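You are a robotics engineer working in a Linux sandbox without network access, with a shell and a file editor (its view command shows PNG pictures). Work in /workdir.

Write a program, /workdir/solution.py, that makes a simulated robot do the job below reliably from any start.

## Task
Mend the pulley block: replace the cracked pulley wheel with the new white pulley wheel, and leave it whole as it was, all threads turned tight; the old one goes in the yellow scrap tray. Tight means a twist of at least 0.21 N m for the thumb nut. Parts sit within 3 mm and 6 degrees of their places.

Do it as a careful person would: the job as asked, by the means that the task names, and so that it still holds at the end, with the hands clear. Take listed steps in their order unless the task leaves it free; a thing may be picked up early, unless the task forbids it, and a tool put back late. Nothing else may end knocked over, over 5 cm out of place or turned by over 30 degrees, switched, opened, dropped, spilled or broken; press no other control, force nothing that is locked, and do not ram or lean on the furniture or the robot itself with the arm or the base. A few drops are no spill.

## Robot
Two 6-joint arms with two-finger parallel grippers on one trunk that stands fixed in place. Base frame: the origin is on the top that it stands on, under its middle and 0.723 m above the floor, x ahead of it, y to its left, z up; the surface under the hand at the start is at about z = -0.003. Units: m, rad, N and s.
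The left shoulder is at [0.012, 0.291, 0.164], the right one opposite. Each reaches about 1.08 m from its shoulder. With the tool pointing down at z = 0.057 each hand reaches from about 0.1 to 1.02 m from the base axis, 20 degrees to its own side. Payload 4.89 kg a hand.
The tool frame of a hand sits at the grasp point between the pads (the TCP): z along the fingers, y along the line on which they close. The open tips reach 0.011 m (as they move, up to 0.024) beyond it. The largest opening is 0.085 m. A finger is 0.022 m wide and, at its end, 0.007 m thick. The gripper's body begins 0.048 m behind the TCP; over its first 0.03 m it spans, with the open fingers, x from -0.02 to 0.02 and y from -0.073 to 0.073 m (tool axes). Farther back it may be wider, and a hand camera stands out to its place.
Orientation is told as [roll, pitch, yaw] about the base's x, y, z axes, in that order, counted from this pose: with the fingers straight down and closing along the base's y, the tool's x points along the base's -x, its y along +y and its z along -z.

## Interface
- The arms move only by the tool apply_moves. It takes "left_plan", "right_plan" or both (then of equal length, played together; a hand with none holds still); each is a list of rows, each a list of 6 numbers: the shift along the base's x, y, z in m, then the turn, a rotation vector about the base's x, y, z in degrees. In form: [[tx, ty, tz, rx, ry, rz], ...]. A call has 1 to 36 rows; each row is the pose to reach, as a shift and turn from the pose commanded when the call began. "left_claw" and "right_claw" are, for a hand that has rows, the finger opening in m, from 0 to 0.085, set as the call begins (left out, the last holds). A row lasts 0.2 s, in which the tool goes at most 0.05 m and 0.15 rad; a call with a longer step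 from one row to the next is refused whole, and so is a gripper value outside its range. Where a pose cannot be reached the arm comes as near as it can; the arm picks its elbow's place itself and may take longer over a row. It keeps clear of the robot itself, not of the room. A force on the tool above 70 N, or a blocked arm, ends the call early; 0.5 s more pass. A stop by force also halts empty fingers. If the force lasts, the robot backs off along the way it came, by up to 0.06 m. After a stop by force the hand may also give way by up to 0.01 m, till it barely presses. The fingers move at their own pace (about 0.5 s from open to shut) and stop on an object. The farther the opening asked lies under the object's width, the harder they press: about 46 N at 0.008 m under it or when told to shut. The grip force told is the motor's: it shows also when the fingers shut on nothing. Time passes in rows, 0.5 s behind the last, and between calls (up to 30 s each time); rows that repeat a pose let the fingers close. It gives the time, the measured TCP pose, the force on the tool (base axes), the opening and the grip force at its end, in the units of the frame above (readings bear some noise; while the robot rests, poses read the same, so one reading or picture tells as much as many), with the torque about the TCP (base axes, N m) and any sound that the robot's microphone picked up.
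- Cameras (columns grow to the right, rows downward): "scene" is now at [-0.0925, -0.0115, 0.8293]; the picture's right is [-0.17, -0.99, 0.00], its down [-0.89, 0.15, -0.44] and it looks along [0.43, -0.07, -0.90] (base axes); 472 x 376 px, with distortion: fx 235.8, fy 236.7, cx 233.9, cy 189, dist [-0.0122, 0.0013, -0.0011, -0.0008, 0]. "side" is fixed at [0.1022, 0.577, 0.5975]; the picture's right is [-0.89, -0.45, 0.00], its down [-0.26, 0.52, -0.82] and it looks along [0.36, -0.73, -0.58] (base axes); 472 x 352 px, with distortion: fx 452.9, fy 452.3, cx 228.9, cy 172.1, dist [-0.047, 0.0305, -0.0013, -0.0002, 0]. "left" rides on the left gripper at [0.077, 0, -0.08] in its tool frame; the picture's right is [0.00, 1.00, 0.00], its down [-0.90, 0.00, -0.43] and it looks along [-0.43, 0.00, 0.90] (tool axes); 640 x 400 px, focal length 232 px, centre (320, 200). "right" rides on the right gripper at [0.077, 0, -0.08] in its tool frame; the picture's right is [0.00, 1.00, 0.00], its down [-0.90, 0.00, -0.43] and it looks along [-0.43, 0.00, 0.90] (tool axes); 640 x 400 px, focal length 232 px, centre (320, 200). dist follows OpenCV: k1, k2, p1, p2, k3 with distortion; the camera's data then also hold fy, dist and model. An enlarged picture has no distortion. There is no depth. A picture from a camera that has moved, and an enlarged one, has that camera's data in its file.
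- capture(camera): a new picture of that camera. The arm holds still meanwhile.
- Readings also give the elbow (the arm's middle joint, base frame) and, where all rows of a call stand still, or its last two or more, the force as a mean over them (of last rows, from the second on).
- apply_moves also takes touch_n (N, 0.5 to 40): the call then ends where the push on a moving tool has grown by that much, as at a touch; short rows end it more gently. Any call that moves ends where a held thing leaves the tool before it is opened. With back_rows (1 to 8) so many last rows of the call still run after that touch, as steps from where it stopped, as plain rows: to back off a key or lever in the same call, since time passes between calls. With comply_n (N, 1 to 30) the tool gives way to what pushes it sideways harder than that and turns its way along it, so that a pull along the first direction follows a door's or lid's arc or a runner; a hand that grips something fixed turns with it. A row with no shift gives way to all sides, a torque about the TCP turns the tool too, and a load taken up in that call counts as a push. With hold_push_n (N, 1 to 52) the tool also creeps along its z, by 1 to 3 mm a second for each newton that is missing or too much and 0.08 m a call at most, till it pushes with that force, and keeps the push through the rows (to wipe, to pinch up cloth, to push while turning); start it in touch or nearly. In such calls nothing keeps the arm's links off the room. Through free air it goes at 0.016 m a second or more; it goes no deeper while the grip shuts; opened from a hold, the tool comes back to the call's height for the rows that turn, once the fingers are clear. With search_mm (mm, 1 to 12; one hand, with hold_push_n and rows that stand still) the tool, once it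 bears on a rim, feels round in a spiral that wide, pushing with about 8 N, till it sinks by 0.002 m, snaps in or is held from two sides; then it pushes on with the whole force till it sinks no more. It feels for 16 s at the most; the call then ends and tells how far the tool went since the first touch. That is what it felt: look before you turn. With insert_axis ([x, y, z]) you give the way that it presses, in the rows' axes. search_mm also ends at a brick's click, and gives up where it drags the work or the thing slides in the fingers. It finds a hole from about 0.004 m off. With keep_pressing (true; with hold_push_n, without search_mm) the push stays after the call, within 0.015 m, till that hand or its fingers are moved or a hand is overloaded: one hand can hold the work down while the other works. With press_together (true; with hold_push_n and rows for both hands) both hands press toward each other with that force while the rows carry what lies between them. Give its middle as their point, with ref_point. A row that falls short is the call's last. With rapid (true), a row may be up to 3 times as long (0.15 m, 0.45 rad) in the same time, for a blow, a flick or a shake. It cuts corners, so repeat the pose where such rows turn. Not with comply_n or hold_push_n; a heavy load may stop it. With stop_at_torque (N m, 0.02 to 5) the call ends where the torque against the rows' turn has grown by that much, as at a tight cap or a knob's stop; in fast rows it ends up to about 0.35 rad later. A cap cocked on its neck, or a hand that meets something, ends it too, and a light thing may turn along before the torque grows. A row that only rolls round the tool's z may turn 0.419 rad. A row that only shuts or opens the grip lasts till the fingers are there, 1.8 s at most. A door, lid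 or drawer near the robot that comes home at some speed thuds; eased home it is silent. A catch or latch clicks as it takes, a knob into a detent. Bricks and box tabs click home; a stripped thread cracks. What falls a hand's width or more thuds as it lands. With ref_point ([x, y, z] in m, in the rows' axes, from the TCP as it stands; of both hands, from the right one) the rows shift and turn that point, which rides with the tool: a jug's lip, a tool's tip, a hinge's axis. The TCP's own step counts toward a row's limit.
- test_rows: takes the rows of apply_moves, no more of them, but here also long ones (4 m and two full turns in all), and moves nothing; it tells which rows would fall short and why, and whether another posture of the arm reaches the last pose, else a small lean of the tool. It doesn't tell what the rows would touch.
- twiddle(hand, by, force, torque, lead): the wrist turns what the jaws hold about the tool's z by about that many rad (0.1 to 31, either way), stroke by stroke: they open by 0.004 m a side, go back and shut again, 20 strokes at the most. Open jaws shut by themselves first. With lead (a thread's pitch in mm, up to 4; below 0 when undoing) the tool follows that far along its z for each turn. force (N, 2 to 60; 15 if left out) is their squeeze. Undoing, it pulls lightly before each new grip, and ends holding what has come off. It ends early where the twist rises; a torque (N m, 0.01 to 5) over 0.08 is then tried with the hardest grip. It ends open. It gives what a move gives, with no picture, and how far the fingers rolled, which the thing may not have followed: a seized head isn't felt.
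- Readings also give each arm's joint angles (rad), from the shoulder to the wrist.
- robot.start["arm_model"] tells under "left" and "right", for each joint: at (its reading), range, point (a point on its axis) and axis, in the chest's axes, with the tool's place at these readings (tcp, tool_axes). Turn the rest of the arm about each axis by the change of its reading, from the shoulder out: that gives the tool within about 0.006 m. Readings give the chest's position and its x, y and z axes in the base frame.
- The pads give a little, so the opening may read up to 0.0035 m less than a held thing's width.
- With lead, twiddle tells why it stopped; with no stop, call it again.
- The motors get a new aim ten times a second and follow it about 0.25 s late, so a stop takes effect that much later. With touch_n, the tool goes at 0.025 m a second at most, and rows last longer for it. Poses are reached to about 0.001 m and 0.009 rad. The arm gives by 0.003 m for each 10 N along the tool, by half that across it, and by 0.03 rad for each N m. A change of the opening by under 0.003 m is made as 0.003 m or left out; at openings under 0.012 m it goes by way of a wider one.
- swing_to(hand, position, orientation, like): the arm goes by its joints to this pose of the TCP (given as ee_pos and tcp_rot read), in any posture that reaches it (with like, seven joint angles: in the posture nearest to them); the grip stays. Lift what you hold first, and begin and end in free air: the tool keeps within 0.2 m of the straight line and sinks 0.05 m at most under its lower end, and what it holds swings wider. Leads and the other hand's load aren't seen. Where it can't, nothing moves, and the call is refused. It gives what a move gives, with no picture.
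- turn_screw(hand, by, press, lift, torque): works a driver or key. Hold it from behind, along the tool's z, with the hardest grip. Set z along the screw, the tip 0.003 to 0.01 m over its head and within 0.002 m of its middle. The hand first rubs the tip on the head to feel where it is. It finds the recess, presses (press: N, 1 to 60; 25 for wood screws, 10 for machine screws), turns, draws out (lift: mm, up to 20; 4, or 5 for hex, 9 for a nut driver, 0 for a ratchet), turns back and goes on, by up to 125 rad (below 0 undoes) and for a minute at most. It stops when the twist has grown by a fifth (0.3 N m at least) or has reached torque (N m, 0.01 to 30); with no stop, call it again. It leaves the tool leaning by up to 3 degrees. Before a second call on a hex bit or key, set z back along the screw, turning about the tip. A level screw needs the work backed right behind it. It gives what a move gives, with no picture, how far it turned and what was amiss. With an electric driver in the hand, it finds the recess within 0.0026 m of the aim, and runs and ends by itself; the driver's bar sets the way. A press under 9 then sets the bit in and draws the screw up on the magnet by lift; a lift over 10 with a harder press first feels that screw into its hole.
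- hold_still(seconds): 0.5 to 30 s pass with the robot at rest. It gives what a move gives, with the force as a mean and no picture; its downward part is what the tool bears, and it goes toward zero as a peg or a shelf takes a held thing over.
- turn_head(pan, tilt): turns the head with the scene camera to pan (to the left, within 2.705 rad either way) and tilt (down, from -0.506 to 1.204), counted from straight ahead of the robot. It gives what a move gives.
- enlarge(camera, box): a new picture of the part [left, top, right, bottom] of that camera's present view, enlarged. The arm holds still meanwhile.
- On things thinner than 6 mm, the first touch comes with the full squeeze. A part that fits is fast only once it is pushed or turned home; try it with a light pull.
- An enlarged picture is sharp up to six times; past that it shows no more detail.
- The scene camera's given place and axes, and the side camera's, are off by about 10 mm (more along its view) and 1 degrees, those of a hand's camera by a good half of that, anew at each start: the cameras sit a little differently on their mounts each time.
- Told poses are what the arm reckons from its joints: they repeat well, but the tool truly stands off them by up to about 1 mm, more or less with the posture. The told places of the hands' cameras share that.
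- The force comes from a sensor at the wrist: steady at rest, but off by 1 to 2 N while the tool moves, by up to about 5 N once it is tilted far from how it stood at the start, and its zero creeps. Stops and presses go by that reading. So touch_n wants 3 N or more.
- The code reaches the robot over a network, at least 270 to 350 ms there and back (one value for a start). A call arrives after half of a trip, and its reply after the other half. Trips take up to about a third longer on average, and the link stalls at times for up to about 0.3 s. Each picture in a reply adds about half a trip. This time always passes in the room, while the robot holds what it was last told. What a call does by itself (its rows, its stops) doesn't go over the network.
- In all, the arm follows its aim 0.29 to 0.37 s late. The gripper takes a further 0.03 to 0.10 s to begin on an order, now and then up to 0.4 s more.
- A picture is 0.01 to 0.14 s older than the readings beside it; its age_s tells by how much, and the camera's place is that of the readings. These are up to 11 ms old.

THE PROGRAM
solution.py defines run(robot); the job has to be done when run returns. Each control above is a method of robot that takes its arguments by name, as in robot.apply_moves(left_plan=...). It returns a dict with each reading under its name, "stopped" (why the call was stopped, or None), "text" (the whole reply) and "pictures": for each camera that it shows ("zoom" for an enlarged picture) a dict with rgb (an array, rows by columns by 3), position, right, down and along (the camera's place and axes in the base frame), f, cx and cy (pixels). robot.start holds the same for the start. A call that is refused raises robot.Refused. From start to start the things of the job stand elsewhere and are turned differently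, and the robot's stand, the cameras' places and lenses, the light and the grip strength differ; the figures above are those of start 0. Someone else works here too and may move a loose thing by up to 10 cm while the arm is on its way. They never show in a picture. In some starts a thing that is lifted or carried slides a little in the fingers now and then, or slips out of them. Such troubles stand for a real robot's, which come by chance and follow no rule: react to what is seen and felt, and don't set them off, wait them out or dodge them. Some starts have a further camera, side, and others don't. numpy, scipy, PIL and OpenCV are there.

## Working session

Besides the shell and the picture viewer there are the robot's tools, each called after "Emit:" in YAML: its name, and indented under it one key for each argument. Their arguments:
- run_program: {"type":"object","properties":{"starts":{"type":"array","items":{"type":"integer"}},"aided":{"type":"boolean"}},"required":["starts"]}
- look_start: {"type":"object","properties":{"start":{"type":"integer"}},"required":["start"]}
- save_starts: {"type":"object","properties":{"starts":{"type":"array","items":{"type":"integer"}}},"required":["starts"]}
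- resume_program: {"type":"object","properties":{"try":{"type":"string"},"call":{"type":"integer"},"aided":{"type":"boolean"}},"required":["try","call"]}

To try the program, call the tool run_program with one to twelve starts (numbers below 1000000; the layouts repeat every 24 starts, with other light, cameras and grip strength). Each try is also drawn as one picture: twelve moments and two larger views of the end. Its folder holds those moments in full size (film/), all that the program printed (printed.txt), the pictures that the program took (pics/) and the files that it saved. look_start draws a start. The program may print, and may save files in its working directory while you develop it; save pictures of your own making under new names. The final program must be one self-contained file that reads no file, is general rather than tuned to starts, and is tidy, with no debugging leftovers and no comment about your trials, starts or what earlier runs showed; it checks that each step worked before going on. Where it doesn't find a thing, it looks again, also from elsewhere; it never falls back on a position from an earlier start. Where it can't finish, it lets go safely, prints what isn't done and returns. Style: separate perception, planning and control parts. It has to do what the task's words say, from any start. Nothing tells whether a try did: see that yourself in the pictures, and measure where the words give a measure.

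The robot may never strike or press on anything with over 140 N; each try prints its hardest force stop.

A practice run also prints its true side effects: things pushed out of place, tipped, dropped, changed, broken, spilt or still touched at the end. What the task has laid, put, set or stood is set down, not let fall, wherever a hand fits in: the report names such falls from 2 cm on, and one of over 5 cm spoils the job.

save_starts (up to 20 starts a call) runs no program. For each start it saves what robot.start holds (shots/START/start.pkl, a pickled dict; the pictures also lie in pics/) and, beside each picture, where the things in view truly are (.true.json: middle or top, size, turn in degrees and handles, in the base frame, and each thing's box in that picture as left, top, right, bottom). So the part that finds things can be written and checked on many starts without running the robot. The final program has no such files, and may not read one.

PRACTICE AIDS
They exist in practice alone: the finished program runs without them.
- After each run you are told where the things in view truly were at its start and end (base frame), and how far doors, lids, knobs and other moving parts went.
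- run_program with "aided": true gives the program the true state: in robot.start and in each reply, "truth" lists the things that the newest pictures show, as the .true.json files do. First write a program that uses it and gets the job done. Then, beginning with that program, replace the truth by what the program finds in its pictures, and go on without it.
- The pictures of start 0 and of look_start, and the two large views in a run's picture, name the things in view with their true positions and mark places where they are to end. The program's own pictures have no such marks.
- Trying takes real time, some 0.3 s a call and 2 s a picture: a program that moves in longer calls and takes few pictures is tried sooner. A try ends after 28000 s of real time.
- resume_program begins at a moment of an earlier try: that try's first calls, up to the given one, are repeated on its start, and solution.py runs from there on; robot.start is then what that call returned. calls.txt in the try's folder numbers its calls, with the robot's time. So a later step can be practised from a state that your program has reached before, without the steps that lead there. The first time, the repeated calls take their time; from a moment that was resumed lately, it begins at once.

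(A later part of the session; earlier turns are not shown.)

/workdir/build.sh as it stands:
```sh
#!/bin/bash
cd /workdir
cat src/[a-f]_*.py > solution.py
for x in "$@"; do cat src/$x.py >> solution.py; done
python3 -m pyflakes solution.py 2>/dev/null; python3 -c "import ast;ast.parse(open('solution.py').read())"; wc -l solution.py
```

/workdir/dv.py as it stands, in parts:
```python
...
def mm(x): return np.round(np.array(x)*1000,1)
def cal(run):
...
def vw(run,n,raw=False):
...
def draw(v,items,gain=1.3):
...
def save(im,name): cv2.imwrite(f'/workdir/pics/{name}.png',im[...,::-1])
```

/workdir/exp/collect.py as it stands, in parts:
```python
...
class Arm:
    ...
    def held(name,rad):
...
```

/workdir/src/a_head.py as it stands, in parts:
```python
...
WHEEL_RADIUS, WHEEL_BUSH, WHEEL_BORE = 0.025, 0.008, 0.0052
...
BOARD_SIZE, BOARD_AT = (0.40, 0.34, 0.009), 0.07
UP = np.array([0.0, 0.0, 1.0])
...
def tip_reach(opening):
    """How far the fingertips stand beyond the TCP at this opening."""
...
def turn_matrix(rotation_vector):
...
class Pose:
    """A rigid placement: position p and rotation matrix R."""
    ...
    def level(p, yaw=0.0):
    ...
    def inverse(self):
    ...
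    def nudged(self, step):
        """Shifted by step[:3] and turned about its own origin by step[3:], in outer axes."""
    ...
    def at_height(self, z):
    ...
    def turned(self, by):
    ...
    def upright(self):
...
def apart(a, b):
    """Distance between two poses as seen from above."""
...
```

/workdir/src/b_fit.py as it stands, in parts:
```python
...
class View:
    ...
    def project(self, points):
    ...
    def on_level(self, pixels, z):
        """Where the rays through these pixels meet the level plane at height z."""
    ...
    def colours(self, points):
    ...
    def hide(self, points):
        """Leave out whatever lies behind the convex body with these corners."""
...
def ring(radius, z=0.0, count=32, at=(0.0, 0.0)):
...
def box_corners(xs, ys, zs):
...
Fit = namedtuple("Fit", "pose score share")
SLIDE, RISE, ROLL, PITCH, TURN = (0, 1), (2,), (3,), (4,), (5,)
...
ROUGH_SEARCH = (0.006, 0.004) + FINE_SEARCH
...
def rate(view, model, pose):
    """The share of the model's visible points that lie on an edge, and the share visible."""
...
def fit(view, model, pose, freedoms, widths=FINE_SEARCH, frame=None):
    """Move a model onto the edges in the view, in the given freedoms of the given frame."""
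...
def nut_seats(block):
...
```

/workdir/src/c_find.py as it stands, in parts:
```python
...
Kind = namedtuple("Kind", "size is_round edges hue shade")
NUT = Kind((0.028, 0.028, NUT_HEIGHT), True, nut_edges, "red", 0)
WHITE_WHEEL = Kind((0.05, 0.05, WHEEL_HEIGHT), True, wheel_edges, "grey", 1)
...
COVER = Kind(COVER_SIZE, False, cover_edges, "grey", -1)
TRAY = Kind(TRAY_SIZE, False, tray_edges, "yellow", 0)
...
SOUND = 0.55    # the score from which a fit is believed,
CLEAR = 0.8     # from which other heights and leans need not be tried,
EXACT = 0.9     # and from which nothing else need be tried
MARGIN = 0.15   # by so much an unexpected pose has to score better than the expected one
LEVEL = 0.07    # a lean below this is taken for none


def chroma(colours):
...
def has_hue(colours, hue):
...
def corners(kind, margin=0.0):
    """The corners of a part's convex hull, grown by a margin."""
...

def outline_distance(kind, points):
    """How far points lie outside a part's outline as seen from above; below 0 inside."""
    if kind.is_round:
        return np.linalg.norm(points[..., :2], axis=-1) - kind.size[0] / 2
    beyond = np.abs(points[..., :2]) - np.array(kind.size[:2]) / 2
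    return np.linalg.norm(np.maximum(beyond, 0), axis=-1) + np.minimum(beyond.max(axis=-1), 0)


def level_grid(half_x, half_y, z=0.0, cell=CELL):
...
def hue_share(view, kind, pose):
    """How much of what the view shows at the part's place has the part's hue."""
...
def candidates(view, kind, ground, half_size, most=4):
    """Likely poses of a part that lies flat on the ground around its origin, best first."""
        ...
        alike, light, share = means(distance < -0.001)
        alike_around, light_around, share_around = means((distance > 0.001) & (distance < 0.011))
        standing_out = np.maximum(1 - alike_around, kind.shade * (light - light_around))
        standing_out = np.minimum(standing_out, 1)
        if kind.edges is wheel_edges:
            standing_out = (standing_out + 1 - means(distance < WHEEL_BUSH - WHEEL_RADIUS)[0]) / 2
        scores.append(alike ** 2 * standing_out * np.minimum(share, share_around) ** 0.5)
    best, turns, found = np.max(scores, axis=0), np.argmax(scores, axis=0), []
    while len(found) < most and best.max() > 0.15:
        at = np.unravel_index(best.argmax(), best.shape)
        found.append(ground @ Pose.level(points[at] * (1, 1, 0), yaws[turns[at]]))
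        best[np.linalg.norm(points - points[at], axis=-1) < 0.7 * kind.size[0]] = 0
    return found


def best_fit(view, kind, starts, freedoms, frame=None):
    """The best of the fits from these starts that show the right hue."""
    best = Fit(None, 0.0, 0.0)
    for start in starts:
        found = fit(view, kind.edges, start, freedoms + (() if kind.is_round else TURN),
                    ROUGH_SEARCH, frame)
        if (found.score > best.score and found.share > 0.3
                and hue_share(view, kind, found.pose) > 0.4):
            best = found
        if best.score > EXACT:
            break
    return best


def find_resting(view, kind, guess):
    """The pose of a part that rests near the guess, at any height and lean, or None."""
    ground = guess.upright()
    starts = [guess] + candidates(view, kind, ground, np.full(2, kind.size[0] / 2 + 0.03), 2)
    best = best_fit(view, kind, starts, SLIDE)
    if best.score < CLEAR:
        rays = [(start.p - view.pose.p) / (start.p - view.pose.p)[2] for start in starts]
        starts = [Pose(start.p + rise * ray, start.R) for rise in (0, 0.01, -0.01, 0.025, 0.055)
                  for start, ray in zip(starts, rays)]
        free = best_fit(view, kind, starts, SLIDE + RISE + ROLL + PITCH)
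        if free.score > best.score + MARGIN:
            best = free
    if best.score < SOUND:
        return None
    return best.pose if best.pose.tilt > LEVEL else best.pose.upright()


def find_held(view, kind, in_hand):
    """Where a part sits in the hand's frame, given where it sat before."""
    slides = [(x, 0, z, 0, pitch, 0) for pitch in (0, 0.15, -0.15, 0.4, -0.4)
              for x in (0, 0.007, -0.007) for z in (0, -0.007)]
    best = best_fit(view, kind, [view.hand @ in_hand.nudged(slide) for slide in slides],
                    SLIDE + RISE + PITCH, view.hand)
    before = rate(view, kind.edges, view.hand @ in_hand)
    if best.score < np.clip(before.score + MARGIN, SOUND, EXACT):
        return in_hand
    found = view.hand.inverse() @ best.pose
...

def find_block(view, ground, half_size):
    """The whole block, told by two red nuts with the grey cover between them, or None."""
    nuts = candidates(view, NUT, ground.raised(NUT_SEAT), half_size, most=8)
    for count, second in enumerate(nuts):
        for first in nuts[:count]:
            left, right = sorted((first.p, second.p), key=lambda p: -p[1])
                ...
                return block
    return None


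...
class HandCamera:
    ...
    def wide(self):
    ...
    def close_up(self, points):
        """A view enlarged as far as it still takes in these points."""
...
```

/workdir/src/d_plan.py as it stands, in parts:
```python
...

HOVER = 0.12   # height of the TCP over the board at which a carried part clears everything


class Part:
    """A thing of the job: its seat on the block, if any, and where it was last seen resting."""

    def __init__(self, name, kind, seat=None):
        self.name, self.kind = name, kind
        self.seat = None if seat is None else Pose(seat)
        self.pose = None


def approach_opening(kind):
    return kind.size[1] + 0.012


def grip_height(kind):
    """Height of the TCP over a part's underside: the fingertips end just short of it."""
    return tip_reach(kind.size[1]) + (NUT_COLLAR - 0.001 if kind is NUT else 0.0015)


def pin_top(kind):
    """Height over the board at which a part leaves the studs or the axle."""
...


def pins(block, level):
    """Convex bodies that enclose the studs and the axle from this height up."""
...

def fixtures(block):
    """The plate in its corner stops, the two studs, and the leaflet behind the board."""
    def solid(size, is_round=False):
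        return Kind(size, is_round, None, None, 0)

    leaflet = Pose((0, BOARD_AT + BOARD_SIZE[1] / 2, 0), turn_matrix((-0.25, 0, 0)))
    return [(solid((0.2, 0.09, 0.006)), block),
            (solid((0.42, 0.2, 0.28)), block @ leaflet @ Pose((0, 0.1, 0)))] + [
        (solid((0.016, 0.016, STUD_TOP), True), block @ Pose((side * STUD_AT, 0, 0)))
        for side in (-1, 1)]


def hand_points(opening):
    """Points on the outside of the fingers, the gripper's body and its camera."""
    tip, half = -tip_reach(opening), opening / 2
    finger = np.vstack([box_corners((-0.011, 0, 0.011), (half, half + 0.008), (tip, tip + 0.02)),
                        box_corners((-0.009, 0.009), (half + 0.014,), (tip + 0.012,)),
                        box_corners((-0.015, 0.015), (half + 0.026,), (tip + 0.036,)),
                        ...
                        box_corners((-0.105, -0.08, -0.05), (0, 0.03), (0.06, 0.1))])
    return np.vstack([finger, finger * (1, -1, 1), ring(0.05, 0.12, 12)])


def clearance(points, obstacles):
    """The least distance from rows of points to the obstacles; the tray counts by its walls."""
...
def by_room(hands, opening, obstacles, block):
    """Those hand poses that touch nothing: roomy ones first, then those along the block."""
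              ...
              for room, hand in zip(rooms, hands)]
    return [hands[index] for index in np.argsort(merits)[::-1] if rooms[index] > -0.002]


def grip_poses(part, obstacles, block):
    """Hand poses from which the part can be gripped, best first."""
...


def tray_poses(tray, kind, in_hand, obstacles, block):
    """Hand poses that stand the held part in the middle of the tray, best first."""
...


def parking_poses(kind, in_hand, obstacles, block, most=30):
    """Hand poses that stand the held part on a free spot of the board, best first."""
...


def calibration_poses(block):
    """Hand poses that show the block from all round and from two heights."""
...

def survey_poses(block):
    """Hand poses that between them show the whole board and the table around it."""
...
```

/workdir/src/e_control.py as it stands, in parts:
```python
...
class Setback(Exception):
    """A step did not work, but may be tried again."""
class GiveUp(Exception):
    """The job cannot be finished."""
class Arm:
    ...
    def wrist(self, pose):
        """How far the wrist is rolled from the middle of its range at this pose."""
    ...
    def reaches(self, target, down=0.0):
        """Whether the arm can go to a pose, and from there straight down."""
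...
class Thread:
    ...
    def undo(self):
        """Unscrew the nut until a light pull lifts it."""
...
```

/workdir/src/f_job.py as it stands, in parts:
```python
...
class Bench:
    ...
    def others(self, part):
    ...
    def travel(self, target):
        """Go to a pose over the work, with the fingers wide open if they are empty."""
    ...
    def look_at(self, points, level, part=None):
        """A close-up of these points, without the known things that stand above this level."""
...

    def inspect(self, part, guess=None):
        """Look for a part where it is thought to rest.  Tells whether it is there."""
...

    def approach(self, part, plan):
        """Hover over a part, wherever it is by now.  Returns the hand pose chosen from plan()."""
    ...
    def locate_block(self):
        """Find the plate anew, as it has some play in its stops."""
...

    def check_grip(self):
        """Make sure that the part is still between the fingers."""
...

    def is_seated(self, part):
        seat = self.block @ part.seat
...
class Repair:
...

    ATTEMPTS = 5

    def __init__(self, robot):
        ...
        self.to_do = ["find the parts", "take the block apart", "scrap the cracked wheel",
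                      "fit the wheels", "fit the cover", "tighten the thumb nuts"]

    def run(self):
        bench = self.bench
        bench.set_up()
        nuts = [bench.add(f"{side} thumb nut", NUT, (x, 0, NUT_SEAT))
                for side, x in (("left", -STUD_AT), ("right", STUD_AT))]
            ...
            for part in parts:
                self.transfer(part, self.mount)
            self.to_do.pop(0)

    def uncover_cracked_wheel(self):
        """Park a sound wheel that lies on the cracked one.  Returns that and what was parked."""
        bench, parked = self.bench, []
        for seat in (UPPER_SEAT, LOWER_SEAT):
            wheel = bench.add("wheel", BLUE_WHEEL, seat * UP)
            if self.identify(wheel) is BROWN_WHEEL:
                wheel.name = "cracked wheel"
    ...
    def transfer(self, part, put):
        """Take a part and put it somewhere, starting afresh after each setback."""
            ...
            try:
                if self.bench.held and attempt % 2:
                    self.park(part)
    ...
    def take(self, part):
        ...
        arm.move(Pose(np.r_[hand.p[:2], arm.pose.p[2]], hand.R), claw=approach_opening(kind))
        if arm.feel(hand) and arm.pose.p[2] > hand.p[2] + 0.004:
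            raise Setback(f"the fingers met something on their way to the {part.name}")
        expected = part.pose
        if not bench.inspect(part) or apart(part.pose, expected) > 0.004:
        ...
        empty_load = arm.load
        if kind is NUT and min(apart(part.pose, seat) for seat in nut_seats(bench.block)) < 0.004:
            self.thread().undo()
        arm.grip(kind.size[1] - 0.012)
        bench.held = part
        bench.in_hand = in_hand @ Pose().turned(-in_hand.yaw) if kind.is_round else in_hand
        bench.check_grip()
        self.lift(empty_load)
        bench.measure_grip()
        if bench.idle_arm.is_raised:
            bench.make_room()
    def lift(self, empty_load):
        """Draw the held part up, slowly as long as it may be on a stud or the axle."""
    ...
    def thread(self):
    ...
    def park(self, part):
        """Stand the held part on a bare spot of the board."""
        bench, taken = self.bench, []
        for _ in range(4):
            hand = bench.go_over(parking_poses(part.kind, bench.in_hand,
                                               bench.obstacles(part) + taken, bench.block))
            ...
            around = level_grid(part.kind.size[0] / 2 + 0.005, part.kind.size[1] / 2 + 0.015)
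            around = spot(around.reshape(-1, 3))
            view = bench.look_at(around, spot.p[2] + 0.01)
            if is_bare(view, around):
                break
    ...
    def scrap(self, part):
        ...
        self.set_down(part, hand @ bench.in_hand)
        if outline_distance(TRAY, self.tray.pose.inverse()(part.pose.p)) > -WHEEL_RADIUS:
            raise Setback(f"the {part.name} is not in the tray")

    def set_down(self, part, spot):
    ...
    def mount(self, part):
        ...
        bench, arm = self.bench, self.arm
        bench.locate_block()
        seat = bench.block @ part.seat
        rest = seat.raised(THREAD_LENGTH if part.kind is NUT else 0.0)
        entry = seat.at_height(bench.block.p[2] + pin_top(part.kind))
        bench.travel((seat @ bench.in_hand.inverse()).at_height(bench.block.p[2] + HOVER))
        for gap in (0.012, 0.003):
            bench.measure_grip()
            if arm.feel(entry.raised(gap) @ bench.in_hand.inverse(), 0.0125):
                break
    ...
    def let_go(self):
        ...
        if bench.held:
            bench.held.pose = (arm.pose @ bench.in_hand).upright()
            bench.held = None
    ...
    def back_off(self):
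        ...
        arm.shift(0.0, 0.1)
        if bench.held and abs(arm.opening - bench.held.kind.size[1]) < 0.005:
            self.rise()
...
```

```bash
cd /workdir && cp -r src src_v1 && python3 - <<'EOF'
def sub(f,a,b):
    s=open(f).read(); assert s.count(a)==1,(f,a); open(f,'w').write(s.replace(a,b))
def between(f,a,b,new):
    s=open(f).read(); i=s.index(a); j=s.index(b,i); open(f,'w').write(s[:i]+new+s[j:])
C='src/c_find.py'; D='src/d_plan.py'; F='src/f_job.py'
sub(C,'''LEVEL = 0.07    # a lean below this is taken for none
''','''LEVEL = 0.07    # a lean below this is taken for none
STEEP = 0.6     # a part that leans more than this is overturned
''')
sub(C,'''def outline_distance(''','''def ground_under(kind, pose):
    """The level frame under a part's middle, at the height of its lowest point."""
    points = pose(corners(kind))
    return Pose.level(points.mean(axis=0), pose.yaw).at_height(points[:, 2].min())


def stance(kind, rotation):
    """The pose in which a part, turned like this, stands on the ground at the origin."""
    return Pose(-ground_under(kind, Pose(R=rotation)).p, rotation)


def outline_distance(''')
between(C,'def best_fit(','def find_block(','''def best_fit(view, kind, starts, freedoms, frame=None):
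    """The best of the fits from these starts that show the right hue."""
    best = Fit(None, 0.0, 0.0)
    for start in starts:
        turning = () if kind.is_round and np.sin(start.tilt) < np.sin(STEEP) else TURN
        found = fit(view, kind.edges, start, freedoms + turning, ROUGH_SEARCH, frame)
        if (found.score > best.score and found.share > 0.3
                and hue_share(view, kind, found.pose) > 0.4):
            best = found
        if best.score > EXACT:
            break
    return best


def find_resting(view, kind, guess):
    """The best fit of a part that rests near the guess: flat, overturned, or on something."""
    spots = candidates(view, kind, ground_under(kind, guess),
                       np.full(2, kind.size[0] / 2 + 0.03), 2)
    on_edge = stance(kind, turn_matrix((np.pi / 2, 0, 0)))
    stances = [Pose().turned(turn) @ on_edge
               for turn in np.arange(12 if kind.is_round else 1) * np.pi / 6]
    if kind is NUT:
        stances.insert(0, stance(kind, turn_matrix((np.pi, 0, 0))))
    overturned = [spot @ standing for spot in spots for standing in stances]
    raised = [Pose(view.on_level(view.project(start.p), start.p[2] + rise), start.R)
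              for rise in (0, 0.01, -0.01, 0.025, 0.055) for start in [guess] + spots]

    best = best_fit(view, kind, [guess] + spots, SLIDE)
    for starts, freedoms in ((overturned, SLIDE), (raised, SLIDE + RISE + ROLL + PITCH)):
        if best.score < CLEAR:
            other = best_fit(view, kind, starts, freedoms)
            best = other if other.score > best.score + MARGIN else best
    if best.pose and best.pose.tilt < LEVEL:
        return best._replace(pose=best.pose.upright())
    return best


def find_held(view, kind, in_hand):
    """Where a part sits in the hand's frame, given where it sat before."""
    best = rate(view, kind.edges, view.hand @ in_hand)
    for pitches, turning in (((0,), ()), ((0, 0.15, -0.15, 0.4, -0.4), PITCH)):
        starts = [view.hand @ in_hand.nudged((x, 0, z, 0, pitch, 0))
                  for pitch in pitches for x in (0, 0.007, -0.007) for z in (0, -0.007)]
        found = best_fit(view, kind, starts, SLIDE + RISE + turning, view.hand)
        if found.score > np.clip(best.score + MARGIN, SOUND, EXACT):
            best = found
        if best.score > EXACT:
            break
    return view.hand.inverse() @ best.pose


''')

between(D,'HOVER = ','def approach_opening','''HOVER = 0.12         # height of the TCP over the board at which a carried part clears everything
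SLIGHT_LEAN = 0.45   # how far the hand can lean over the board to any side,
FULL_LEAN = 0.9      # and away from its camera


class Part:
    """A thing of the job: its seat on the block, if any, and where it was last seen resting."""

    def __init__(self, name, kind, seat=None):
        self.name, self.kind = name, kind
        self.seat = None if seat is None else Pose(seat)
        self.pose = None
        self.failed_grips = []


def grip_width(kind, in_hand):
    """The size of a held part along the closing line."""
    return kind.size[2] if abs(in_hand.R[1, 2]) > 0.7 else kind.size[1]


''')
sub(D,'''def pin_top(''','''def is_true_grip(kind, in_hand):
    """Whether a part sits in the fingers well enough to be fitted."""
    along, lean = (0.002, LEVEL) if kind is NUT else (0.012, 2 * LEVEL)
    return (abs(in_hand.p[0]) < along and in_hand.tilt < lean
            and -0.0055 < in_hand.p[2] + grip_height(kind) < 0.003)


def pin_top(''')
sub(D,'''    finger = np.vstack([box_corners((-0.011, 0, 0.011), (half, half + 0.008), (tip, tip + 0.02)),
''','''    across = np.linspace(-0.011, 0.011, 5)
    finger = np.vstack([box_corners(across, (half, half + 0.004, half + 0.008), (tip, tip + 0.02)),
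''')
sub(D,'''    """Points on the outside of the fingers, the gripper's body and its camera."""''','''    """Points on the outside of the fingers, the gripper's body, its camera and the wrist."""''')
sub(D,'ring(0.05, 0.12, 12)])','ring(0.05, 0.12, 12), ring(0.06, 0.28, 12)])')
sub(D,'if rooms[index] > -0.002]','if rooms[index] > -0.001]')
between(D,'def grip_poses(','def tray_poses(','''def square_grips(kind, pose, block):
    """Groups of hand poses square to a part: round its middle, then higher up or further out."""
    turns = np.arange(0, 2 * np.pi, np.pi / 12 if kind.is_round else np.pi)
    if kind.is_round:
        turns += block.yaw - pose.yaw
    return [[pose @ Pose.level((along, 0, grip_height(kind) + higher), turn) for turn in turns]
            for along in ((0,) if kind.is_round else (0, 0.025, -0.025, 0.05, -0.05))
            for higher in (0, 0.0045)]


def righting_grips(kind, pose):
    """Groups of hand poses for an overturned part; the first can right it furthest."""
    ground, top = ground_under(kind, pose), pose.R[:, 2]
    away = np.arctan2(-top[1], -top[0])
    if not kind.is_round:
        choices = [(0, (pose.yaw, pose.yaw + np.pi))]
    elif pose.tilt > np.pi - STEEP:
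        choices = [(pitch, np.arange(12) * np.pi / 6) for pitch in (-SLIGHT_LEAN, 0)]
    else:
        choices = [(-SLIGHT_LEAN, (away,)), (0, (away,)), (SLIGHT_LEAN, (away + np.pi,))]

    def grip(pitch, yaw):
        hand = Pose(pose(kind.size[2] / 2 * UP), turn_matrix((0, pitch, 0))).turned(yaw)
        hand = hand @ Pose((tip_reach(kind.size[1]) - 0.006) * UP)
        lowest = hand(hand_points(kind.size[1]))[:, 2].min()
        return hand.raised(max(ground.p[2] + 0.0015 - lowest, 0))

    return [[grip(pitch, yaw) for yaw in yaws] for pitch, yaws in choices]


def grip_poses(part, obstacles, block):
    """Hand poses from which the part can be gripped: best first, those that failed last."""
    def failures(hand):
        return sum(apart(hand, failed) < 0.01 and abs(hand.R[:, 1] @ failed.R[:, 1]) > 0.9
                   for failed in part.failed_grips)

    groups = (square_grips(part.kind, part.pose, block) if part.pose.tilt < STEEP
              else righting_grips(part.kind, part.pose))
    opening = approach_opening(part.kind)
    return sorted((hand for hands in groups for hand in by_room(hands, opening, obstacles, block)),
                  key=failures)


''')
between(D,'def parking_poses(','def calibration_poses(','''def parking_stance(kind, in_hand):
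    """The held part stood on the ground, as nearly upright as the hand can lean."""
    axis = np.cross(in_hand.R[:, 2], UP) + (0, 1e-6, 0)
    axis /= np.linalg.norm(axis)
    lean = min(in_hand.tilt, FULL_LEAN if axis[1] > 0.7 else SLIGHT_LEAN)
    return stance(kind, turn_matrix(lean * axis) @ in_hand.R)


def parking_poses(kind, in_hand, obstacles, block):
    """Hand poses that stand the held part on a free spot of the board, best first."""
    hand = parking_stance(kind, in_hand) @ in_hand.inverse()
    inside = level_grid(kind.size[0] / 2, kind.size[1] / 2, cell=0.012)
    footprint = np.vstack([corners(kind), inside[outline_distance(kind, inside) < 0]])
    points = np.vstack([footprint, hand(hand_points(approach_opening(kind)))])
    solids = [(solid(shape.size, shape.is_round), pose) for shape, pose in obstacles]
    board = block @ Pose((0, BOARD_AT, 0))
    spots = level_grid(BOARD_SIZE[0] / 2, BOARD_SIZE[1] / 2, cell=0.012).reshape(-1, 1, 3)
    options = []
    for turn in (0, np.pi / 2, -np.pi / 2):
        placed = Pose().turned(turn)
        reach = np.abs(spots + placed(footprint)).max(axis=1)[:, :2]
        room = np.minimum(clearance(board(spots + placed(points)), solids),
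                          np.min(np.array(BOARD_SIZE[:2]) / 2 - reach, axis=1))
        merit = np.minimum(room, 0.025) - 0.05 * np.linalg.norm(spots[:, 0], axis=1)
        options += [(merit[index] - 0.003 * abs(turn), Pose.level(spots[index, 0], turn))
                    for index in np.argsort(merit)[-15:] if room[index] > 0.005]
    options.sort(key=lambda option: -option[0])
    return [board @ spot @ hand for _, spot in options]


''')
sub(D,'''def fixtures(block):
    """The plate in its corner stops, the two studs, and the leaflet behind the board."""
    def solid(size, is_round=False):
        return Kind(size, is_round, None, None, 0)

''','''def solid(size, is_round=False):
    return Kind(size, is_round, None, None, 0)


def fixtures(block):
    """The plate in its corner stops, the two studs, and the leaflet behind the board."""
''')

between(F,'    def inspect(self, part, guess=None):','    def approach(self','''    def sighting(self, part, guess):
        """Look closely at a place where a part may rest, and return the best fit there."""
        view = self.look_at(guess(corners(part.kind, 0.015)),
                            guess(corners(part.kind))[:, 2].max(), part)
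        for kind, pose in self.others(part):
            if kind is part.kind:
                view.hide(pose(corners(kind, 0.001)))
        return find_resting(view, part.kind, guess)

    def inspect(self, part):
        """Look for a part where it is thought to rest.  Tells whether it is there."""
        found = self.sighting(part, part.pose)
        if found.score > SOUND:
            part.pose = found.pose
        return found.score > SOUND

    def search(self, part):
        """Look for a part all over the board and around it."""
        best = Fit(None, SOUND, 0.0)
        for found in self._survey(part):
            best = found if found.score > best.score else best
            if best.score > CLEAR:
                break
        if not best.pose:
            raise GiveUp(f"the {part.name} was not found")
        part.pose = best.pose

    def _survey(self, part):
        for pose in survey_poses(self.block):
            if self.arm.reaches(pose):
                self.travel(pose)
                for guess in candidates(self.camera.wide(), part.kind, self.block, (0.4, 0.25), 5):
                    yield self.sighting(part, guess)

''')
between(F,'    def check_grip(self):','    def is_seated(','''    def still_holds(self):
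        return bool(self.held) and abs(
            self.arm.opening - grip_width(self.held.kind, self.in_hand)) < 0.005

    def check_grip(self):
        """Make sure that the part is still between the fingers."""
        if not self.still_holds():
            lost, self.held = self.held, None
            raise Setback(f"the {lost.name} is not in the fingers")

    def measure_grip(self):
        """See how the held part sits in the fingers by now."""
        self.check_grip()
        kind = self.held.kind
        pose = self.arm.pose @ self.in_hand
        view = self.camera.close_up(pose(corners(kind, 0.008)))
        for pin in pins(self.block, pose.p[2] + kind.size[2]):
            view.hide(pin)
        self.in_hand = find_held(view, kind, self.in_hand)

    def check_true_grip(self):
        """Make sure that the held part sits well enough to be fitted."""
        self.measure_grip()
        if not is_true_grip(self.held.kind, self.in_hand):
            raise Setback(f"the {self.held.name} sits askew in the fingers")

''')
sub(F,'ATTEMPTS = 5','ATTEMPTS = 10')
sub(F,'''"fit the wheels", "fit the cover", "tighten the thumb nuts"]''','''"fit the wheels", "fit the cover", "tighten the thumb nuts",
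                      "check the scrap tray"]''')
sub(F,'''                self.transfer(part, self.mount)
            self.to_do.pop(0)
''','''                self.transfer(part, self.mount)
            self.to_do.pop(0)

        for part in (self.tray, cracked):
            bench.search(part)
        if not self.is_scrapped(cracked):
            self.transfer(cracked, self.scrap)
        self.to_do.pop(0)
''')
sub(F,'if self.bench.held and attempt % 2:','if self.bench.held and put != self.park:')
sub(F,'''+ 0.004:
            raise Setback(f"the fingers met''','''+ 0.004:
            part.failed_grips.append(hand)
            raise Setback(f"the fingers met''')
sub(F,'''        if kind is NUT and min(apart(part.pose, seat) for seat in nut_seats(bench.block)) < 0.004:
            self.thread().undo()
        arm.grip(kind.size[1] - 0.012)
''','''        on_stud = min(apart(part.pose, seat) for seat in nut_seats(bench.block)) < 0.004
        if kind is NUT and on_stud and part.pose.tilt < 3 * LEVEL:
            self.thread().undo()
        arm.grip(max(grip_width(kind, in_hand) - 0.012, 0.0))
''')
sub(F,'''            around = spot(around.reshape(-1, 3))
            view = bench.look_at(around, spot.p[2] + 0.01)
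''','''            around = ground_under(part.kind, spot)(around.reshape(-1, 3))
            view = bench.look_at(around, bench.block.p[2] + 0.01)
''')
sub(F,'''        bench = self.bench
        hand = bench.approach(self.tray,''','''        bench = self.bench
        bench.check_true_grip()
        hand = bench.approach(self.tray,''')
sub(F,'''        if outline_distance(TRAY, self.tray.pose.inverse()(part.pose.p)) > -WHEEL_RADIUS:
            raise Setback(f"the {part.name} is not in the tray")
''','''        if not self.is_scrapped(part):
            raise Setback(f"the {part.name} is not in the tray")

    def is_scrapped(self, part):
        inside = -outline_distance(TRAY, self.tray.pose.inverse()(part.pose.p))
        return inside > WHEEL_RADIUS - 0.003
''')
sub(F,'''        bench.locate_block()
        seat = bench.block @ part.seat
        rest''','''        bench.check_true_grip()
        bench.locate_block()
        seat = bench.block @ part.seat
        rest''')
sub(F,'''        for gap in (0.012, 0.003):
            bench.measure_grip()
''','''        for gap in (0.012, 0.003):
            bench.check_true_grip()
''')
sub(F,'''        self.lift(empty_load)
        bench.measure_grip()
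''','''        self.lift(empty_load)
''')
sub(F,'''        bench, taken = self.bench, []
''','''        bench, taken = self.bench, []
        bench.measure_grip()
''')
sub(F,'bench.held.pose = (arm.pose @ bench.in_hand).upright()','bench.held.pose = ground_under(bench.held.kind, arm.pose @ bench.in_hand)')
sub(F,'if bench.held and abs(arm.opening - bench.held.kind.size[1]) < 0.005:','if bench.still_holds():')
EOF
./build.sh z_dev; ls runs/013_start6/v01[78]*.pkl | tr '\n' ' ' | sed 's/runs.013_start6.//g'; sed -n '/FAULT/,$p' runs/013_start6/log.txt | head -24 | cut -c1-150
```

```text
1592 solution.py
v0172.pkl v0179.pkl v0182.pkl v0183.pkl v0186.pkl v0189.pkl [172 368s] FAULT cover tcp 132.1 75.6 119.9 [('pulley cover', '79.9 55.7 19.5', 92)]
[172 368s] SETBACK in park the left hand did not get to its place
[172 368s] STEP back_off
[173 370s]   mv  3 0.0 0.0 0.0 [0.0, 0.0, 0.0] {} -> 394.1 -95.3 125.4 [0.003, 0.0, -0.085] F [0.3, 1.1, 0.0] Mz 0.01 w 0.0205 0.0 
[174 371s]   mv  1 0.0 0.0 0.0 [0.0, 0.0, 0.0] {'left_claw': 0.0325} -> 394.1 -95.3 125.4 [0.003, 0.0, -0.085] F [0.2, 1.1, -0.1] Mz 0.01 w 0.0325 0.0
[175 373s]   mv  3 0.0 0.0 0.1 [0.0, 0.0, 0.0] {} -> 394.1 -95.3 125.4 [0.003, 0.0, -0.085] F [0.3, 1.5, 0.1] Mz 0.02 w 0.0325 0.1 
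[176 375s]   mv  1 0.0 0.0 0.0 [0.0, 0.0, 0.0] {'left_claw': 0.085} -> 394.1 -95.2 125.3 [0.003, 0.002, -0.085] F [0.3, 0.6, -0.2] Mz 0.02 w 0.0853 0.
[176 375s] STEP take cover
[178 379s]   mv  13 -81.3 129.6 0.2 [-0.2, 0.0, -82.7] {'left_claw': 0.085} -> 312.7 34.6 125.7 [-0.002, 0.002, -1.526] F [0.5, -0.2, 0.5] Mz 0.02 w 0
[179 379s] best_fit grey 0.16 n3 f2 (220.2 49.0 52.5 y-87.5 t0.0) s0.35 v0.67 err -91.8 15.0 16.5 pulley plate tilt 0
[179 379s] best_fit grey 0.16 n15 f5 (313.5 61.2 107.2 y-87.5 t7.9) s0.47 v0.70 err 0.8 27.2 71.2 pulley plate tilt 0
[179 379s] STEP search cover
[181 384s]   mv  14 30.1 0.1 129.8 [0.0, -0.2, 89.9] {'left_claw': 0.085} -> 342.8 34.6 255.7 [-0.002, -0.005, 0.039] F [0.0, 0.7, 0.1] Mz 0.0 w 0.085
[183 384s] best_fit grey 0.16 n3 f2 (302.8 -177.0 5.5 y-177.7 t0.0) s0.31 v0.92 err 65.8 -120.0 -4.5 pulley wheel tilt 0
[183 384s] best_fit grey 0.16 n15 f5 (324.1 -179.5 3.0 y-177.3 t17.9) s0.60 v1.00 err 0.1 139.0 -17.3 orange sock tilt None
[185 392s]   mv  25 -18.6 -221.8 -130.2 [-0.0, 27.7, -177.4] {'left_claw': 0.085} -> 323.9 -187.6 125.1 [-0.312, 0.011, -3.093] F [1.2, 1.5, 1.4] Mz 0
[186 392s] best_fit grey 0.16 n3 f2 (337.9 -183.7 3.0 y-177.5 t0.0) s0.57 v1.00 err 11.9 133.3 -1.0 linen tray tilt 0
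[186 392s] best_fit grey 0.16 n15 f5 (343.5 -186.9 16.2 y-177.5 t29.2) s0.68 v0.91 err 17.4 132.5 11.6 linen tray tilt 0
[188 396s]   mv  5 14.0 3.9 0.4 [-17.9, -0.2, -0.4] {'left_claw': 0.085} -> 338.2 -183.2 126.1 [0.005, 0.0, -3.098] F [-0.7, 0.6, 0.3] Mz 0.01 w 0.085
[189 396s] best_fit grey 0.16 n3 f2 (339.2 -184.6 3.0 y-177.4 t0.0) s0.39 v1.00 err 13.2 132.4 -1.0 linen tray tilt 0
[189 396s] best_fit grey 0.16 n15 f5 (325.4 -184.9 31.3 y-177.3 t9.7) s0.66 v0.88 err -0.7 131.3 27.3 linen tray tilt 0
[191 399s]   mv  4 -13.0 -5.9 -0.6 [9.9, -0.5, 0.2] {'left_claw': 0.085} -> 324.9 -188.8 125.5 [-0.168, 0.021, -3.1] F [1.5, 0.6, 0.9] Mz 0.03 w 0.085
[192 399s] best_fit grey 0.16 n3 f2 (326.7 -187.3 31.3 y-177.6 t9.7) s0.38 v1.00 err 0.6 128.9 27.3 linen tray tilt 0
[192 399s] best_fit grey 0.16 n15 f5 (340.8 -185.7 27.7 y-177.5 t11.6) s0.68 v0.94 err 14.8 130.3 23.6 linen tray tilt 0
```

```bash
cd /workdir && sed -i 's/best = other if other.score > best.score + MARGIN else best/best = other if other.score > max(best.score, SOUND) + MARGIN else best/' src/c_find.py && cat >> dv.py <<'EOF'
def show(v,kind,f):
    if f.pose is None: return 'none'
    c=f.pose((0,0,kind.size[2]/2)); t=min((t for t in v.truth if 'centre' in t),key=lambda t:np.linalg.norm(t['centre']-c))
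    return f"s{f.score:.2f} v{f.share:.2f} tilt {np.degrees(f.pose.tilt):.0f} err {mm(c-t['centre'])} {t['name']} {t.get('tilt')}"
EOF
cat > t8.py <<'EOF'
from dv import *
run='013_start4'; _,block,_=cal(run)
for n in (393,396,399):
    v=vw(run,n); t=time.time(); f=find_resting(v,NUT,Pose.level((0.4364,-0.0461,block.p[2]))); print(n,show(v,NUT,f),time.time()-t)
run='013_start6'; _,block,_=cal(run)
v=vw(run,182); items=[]
for g in candidates(v,COVER,block,(0.4,0.25),5):
    t=time.time(); f=find_resting(v,COVER,g); print(mm(g.p),np.degrees(g.yaw),show(v,COVER,f),time.time()-t); items.append((cover_edges,f.pose or g))
save(draw(v,items),'x')
EOF
python3 t8.py
```

```text
393 s0.99 v0.90 tilt 180 err [-0.6 -0.5 -0. ] thumb nut 180 0.04029560089111328
396 s0.98 v0.61 tilt 0 err [-0.5 -0.8 -0. ] thumb nut 0 0.03066563606262207
399 s0.91 v1.00 tilt 0 err [-0.3 -1.6 -0. ] thumb nut 0 0.025613784790039062
[ 321.9 -176.4    5.5] -177.52710893300807 s0.33 v1.00 tilt 0 err [ -53.4 -132.   -14.5] pulley cover 92 0.32849931716918945
[ 454.4 -173.2    5.5] -177.52710893300807 s0.71 v0.42 tilt 24 err [-18.3 125.   19.5] sock tray 0 0.31905412673950195
[557.5 104.    5.5] -87.52710893300807 s0.45 v0.92 tilt 0 err [132.7 -68.8  -7.5] scrap tray 0 0.3242833614349365
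[565.9 -30.8   5.5] -87.52710893300807 s0.42 v0.30 tilt 0 err [ 38.3 159.6  -4.5] orange sock None 0.3142387866973877
[193.7 128.3   5.5] -87.52710893300807 s0.45 v1.00 tilt 0 err [-16.1 151.8 -20.5] distance sleeve 0 0.32256078720092773
```

View /workdir/pics/x.png

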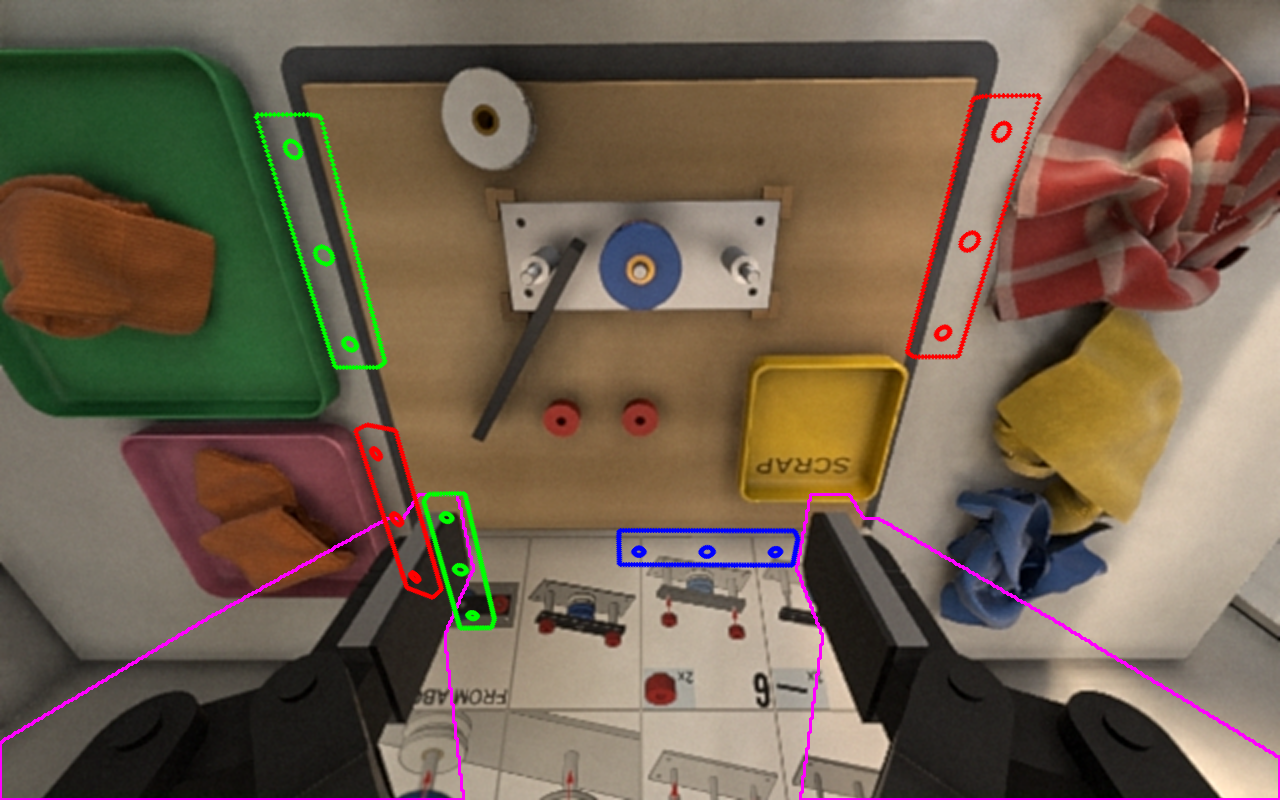

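```bash
cd /workdir && python3 - <<'EOF'
def sub(f,a,b):
    s=open(f).read(); assert s.count(a)==1,(f,a); open(f,'w').write(s.replace(a,b))
def between(f,a,b,new):
    s=open(f).read(); i=s.index(a); j=s.index(b,i); open(f,'w').write(s[:i]+new+s[j:])
C='src/c_find.py'; D='src/d_plan.py'; F='src/f_job.py'
sub(C,'best.max() > 0.15','best.max() > 0.08')
between(F,'    def _survey(self','    def approach(self','''    def _survey(self, part):
        board = self.block @ Pose((0, BOARD_AT, 0))
        for ground, half_size in ((board, np.array(BOARD_SIZE[:2]) / 2 - 0.01),
                                  (self.block.raised(-BOARD_SIZE[2]), (0.4, 0.25))):
            for pose in survey_poses(self.block):
                if self.arm.reaches(pose):
                    self.travel(pose)
                    for guess in candidates(self.camera.wide(), part.kind, ground, half_size):
                        yield self.sighting(part, guess)

''')
EOF
cat > t8.py <<'EOF'
from dv import *
run='013_start6'; _,block,_=cal(run)
v=vw(run,182); items=[]
for g in candidates(v,COVER,block@Pose((0,.07,0)),(0.19,0.16),4):
    t=time.time(); f=find_resting(v,COVER,g); print(mm(g.p),np.degrees(g.yaw),show(v,COVER,f),time.time()-t); items.append((cover_edges,f.pose or g))
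# planning checks
block=Pose.level((0.3,0,0),-np.pi/2); obs=fixtures(block)+[(TRAY,block@Pose((-0.135,0.13,0)))]
for kind,R in ((NUT,(np.pi,0,0)),(NUT,(np.pi/2,0,0)),(NUT,(0,1.0,0)),(WHITE_WHEEL,(np.pi/2,0,0)),(COVER,(np.pi/2,0,0)),(COVER,(0,0,0)),(NUT,(0,0,0))):
    p=Part('x',kind); p.pose=block@Pose((0.06,0.1,0))@stance(kind,turn_matrix(R)); t=time.time()
    H=grip_poses(p,obs,block); h=H[0]; ih=h.inverse()@p.pose; t1=time.time()-t
    P=parking_poses(kind,ih,obs,block)
    print(kind.hue,R,len(H),mm(h.p),round(h.tilt,2),'w',grip_width(kind,ih),is_true_grip(kind,ih),len(P),mm(P[0].p),round(P[0].tilt,2),round(P[0].yaw,2),'part tilt',round((P[0]@ih).tilt,2),'low',mm(P[0](hand_points(kind.size[1]+0.012))[:,2].min()),round(t1,2),round(time.time()-t,2))
EOF
python3 t8.py
```

```text
[292.5  42.5   5.5] -87.52710893300807 s0.49 v1.00 tilt 0 err [-17.6   7.4  -9.5] cracked pulley wheel 0 0.32030606269836426
[356.5 -49.8   5.5] -15.52710893300806 s0.47 v1.00 tilt 0 err [-16.9  -9.2  -9.5] cracked pulley wheel 0 0.31477856636047363
[244.6 -67.2   5.5] -153.52710893300807 s0.48 v1.00 tilt 0 err [-16.9  -9.2  -9.5] cracked pulley wheel 0 0.31471824645996094
[348.3 140.    5.5] -117.52710893300807 s0.48 v1.00 tilt 0 err [-17.6   7.4  -9.5] cracked pulley wheel 0 0.31000614166259766
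red (3.141592653589793, 0, 0) 23 [400.  -52.2  27.8] 0.45 w 0.028 False 45 [418.  -17.1  27.3] 0.9 -1.57 part tilt 1.79 low 4.5 0.01 0.14
red (1.5707963267948966, 0, 0) 2 [400.  -60.   31.9] 0.0 w 0.028 False 45 [418.  -14.   26.5] 0.9 -1.57 part tilt 0.67 low 3.6 0.0 0.14
red (0, 1.0, 0) 3 [400.  -67.8  32.5] 0.45 w 0.028 False 45 [418.   -9.4  23.8] 0.55 -1.57 part tilt 0.0 low -1.5 0.0 0.14
grey (1.5707963267948966, 0, 0) 2 [400.  -60.   40.3] 0.0 w 0.05 False 45 [418.  -12.   32.9] 0.9 -1.57 part tilt 0.67 low 12.7 0.0 0.15
grey (1.5707963267948966, 0, 0) 2 [400.  -60.   33.6] 0.0 w 0.01 False 45 [401.6 -24.   32.4] 0.45 -1.57 part tilt 1.12 low -0.7 0.0 0.15
grey (0, 0, 0) 20 [400.  -60.   25.1] 0.0 w 0.032 True 45 [406.  -24.   25.1] 0.0 -1.57 part tilt 0.0 low 2.8 0.0 0.15
red (0, 0, 0) 48 [400.  -60.   27.9] 0.0 w 0.028 True 45 [406.    0.   27.9] 0.0 -1.57 part tilt 0.0 low 5.0 0.01 0.15
```

```bash
cd /workdir && python3 - <<'EOF'
def sub(f,a,b):
    s=open(f).read(); assert s.count(a)==1,(f,a); open(f,'w').write(s.replace(a,b))
def between(f,a,b,new):
    s=open(f).read(); i=s.index(a); j=s.index(b,i); open(f,'w').write(s[:i]+new+s[j:])
C='src/c_find.py'; D='src/d_plan.py'; F='src/f_job.py'
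sub(C,'''def best_fit(''','''def all_candidates(view, kind, ground, half_size):
    """Likely places of a part that lies flat, and then of one that stands on its edge."""
    length, width, height = kind.size
    on_edge = kind._replace(size=(length, height, 0.7 * width), is_round=False, edges=None)
    return (candidates(view, kind, ground, half_size)
            + candidates(view, on_edge, ground, half_size, most=2))


def best_fit(''')
between(C,'def find_resting(','def find_held(','''def find_resting(view, kind, guess):
    """The best fit of a part that rests near the guess: flat, overturned, or on something."""
    def better(expected, other):
        return other if other.score > max(expected.score, SOUND) + MARGIN else expected

    ground = ground_under(kind, guess)
    spots = candidates(view, kind, ground, np.full(2, kind.size[0] / 2 + 0.03), most=2)
    starts = [guess] + spots
    best = best_fit(view, kind, starts, SLIDE)
    if best.score < CLEAR:
        overturned = best_fit(view, kind, [spot @ standing for standing in overturned_stances(kind)
                                           for spot in [ground] + spots], SLIDE)
        best = better(best, overturned)
        starts += [overturned.pose] if overturned.pose else []
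    if best.score < CLEAR:
        raised = [Pose(view.on_level(view.project(start.p), start.p[2] + rise), start.R)
                  for rise in (0, 0.01, -0.01, 0.025, 0.055) for start in starts]
        best = better(best, best_fit(view, kind, raised, SLIDE + RISE + ROLL + PITCH))
    if best.pose and best.pose.tilt < LEVEL:
        return best._replace(pose=best.pose.upright())
    return best


''')
sub(C,'''def outline_distance(''','''def overturned_stances(kind):
    """A part upside down, where that makes a difference, and on its edge."""
    on_edge = stance(kind, turn_matrix((np.pi / 2, 0, 0)))
    turns = np.arange(12 if kind.is_round else 1) * np.pi / 6
    upside_down = [stance(kind, turn_matrix((np.pi, 0, 0)))] if kind is NUT else []
    return upside_down + [Pose().turned(turn) @ on_edge for turn in turns]


def outline_distance(''')
sub(F,'for guess in candidates(self.camera.wide(), part.kind, ground, half_size):','for guess in all_candidates(self.camera.wide(), part.kind, ground, half_size):')
EOF
cat > t8.py <<'EOF'
from dv import *
run='013_start6'; _,block,_=cal(run)
v=vw(run,182); items=[]
for g in all_candidates(v,COVER,block@Pose((0,.07,0)),(0.19,0.16)):
    t=time.time(); f=find_resting(v,COVER,g); print(mm(g.p),np.degrees(g.yaw),show(v,COVER,f),time.time()-t); items.append((cover_edges,f.pose or g))
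EOF
python3 t8.py
```

```text
[292.5  42.5   5.5] -87.52710893300807 s0.49 v1.00 tilt 0 err [-17.6   7.4  -9.5] cracked pulley wheel 0 0.38437914848327637
[356.5 -49.8   5.5] -15.52710893300806 s0.47 v1.00 tilt 0 err [-16.9  -9.2  -9.5] cracked pulley wheel 0 0.3907465934753418
[244.6 -67.2   5.5] -153.52710893300807 s0.86 v1.00 tilt 82 err [-10.1  43.6 109. ] pulley wheel 0 0.3828542232513428
[348.3 140.    5.5] -117.52710893300807 s0.48 v1.00 tilt 0 err [-17.6   7.4  -9.5] cracked pulley wheel 0 0.3845956325531006
[294.7 222.8   5.5] -177.52710893300807 s0.45 v1.00 tilt 0 err [-130.8   75.3   -7.5] scrap tray 0 0.39224791526794434
[ 338.6 -155.7    5.5] -177.52710893300807 s0.71 v1.00 tilt 28 err [ 69.5 -99.3  31. ] pulley wheel 0 0.3899507522583008
```

```bash
cd /workdir && cat > t8.py <<'EOF'
from dv import *
run='013_start6'; _,block,_=cal(run)
v=vw(run,182); items=[]
G=all_candidates(v,COVER,block@Pose((0,.07,0)),(0.19,0.16))
f=find_resting(v,COVER,G[2]); items.append((cover_edges,f.pose))
g=Pose.level((0.372,-0.044,block.p[2]),np.radians(-29)); f=find_resting(v,COVER,g); print(f.score,f.pose.tilt,mm(f.pose.p)); items.append((cover_edges,f.pose))
im=draw(v,items); m=has_hue(v.rgb,'grey'); m=cv2.resize(m.astype(np.uint8)*255,None,fx=2,fy=2)
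save(np.hstack([im[:560,250:1050],np.dstack([m]*3)[:560,250:1050]])[::2,::2],'x')
print(v.colours(g(np.array([[x,0,0.032] for x in (-0.05,0,0.05)]))))
EOF
python3 t8.py
```

```text
0.9382716049382716 1.5707963267948966 [376.7 -40.1  21.5]
[[43.483234 42.090553 40.793015]
 [37.54674  36.197056 35.751293]
 [32.617584 31.261425 30.295506]]
```

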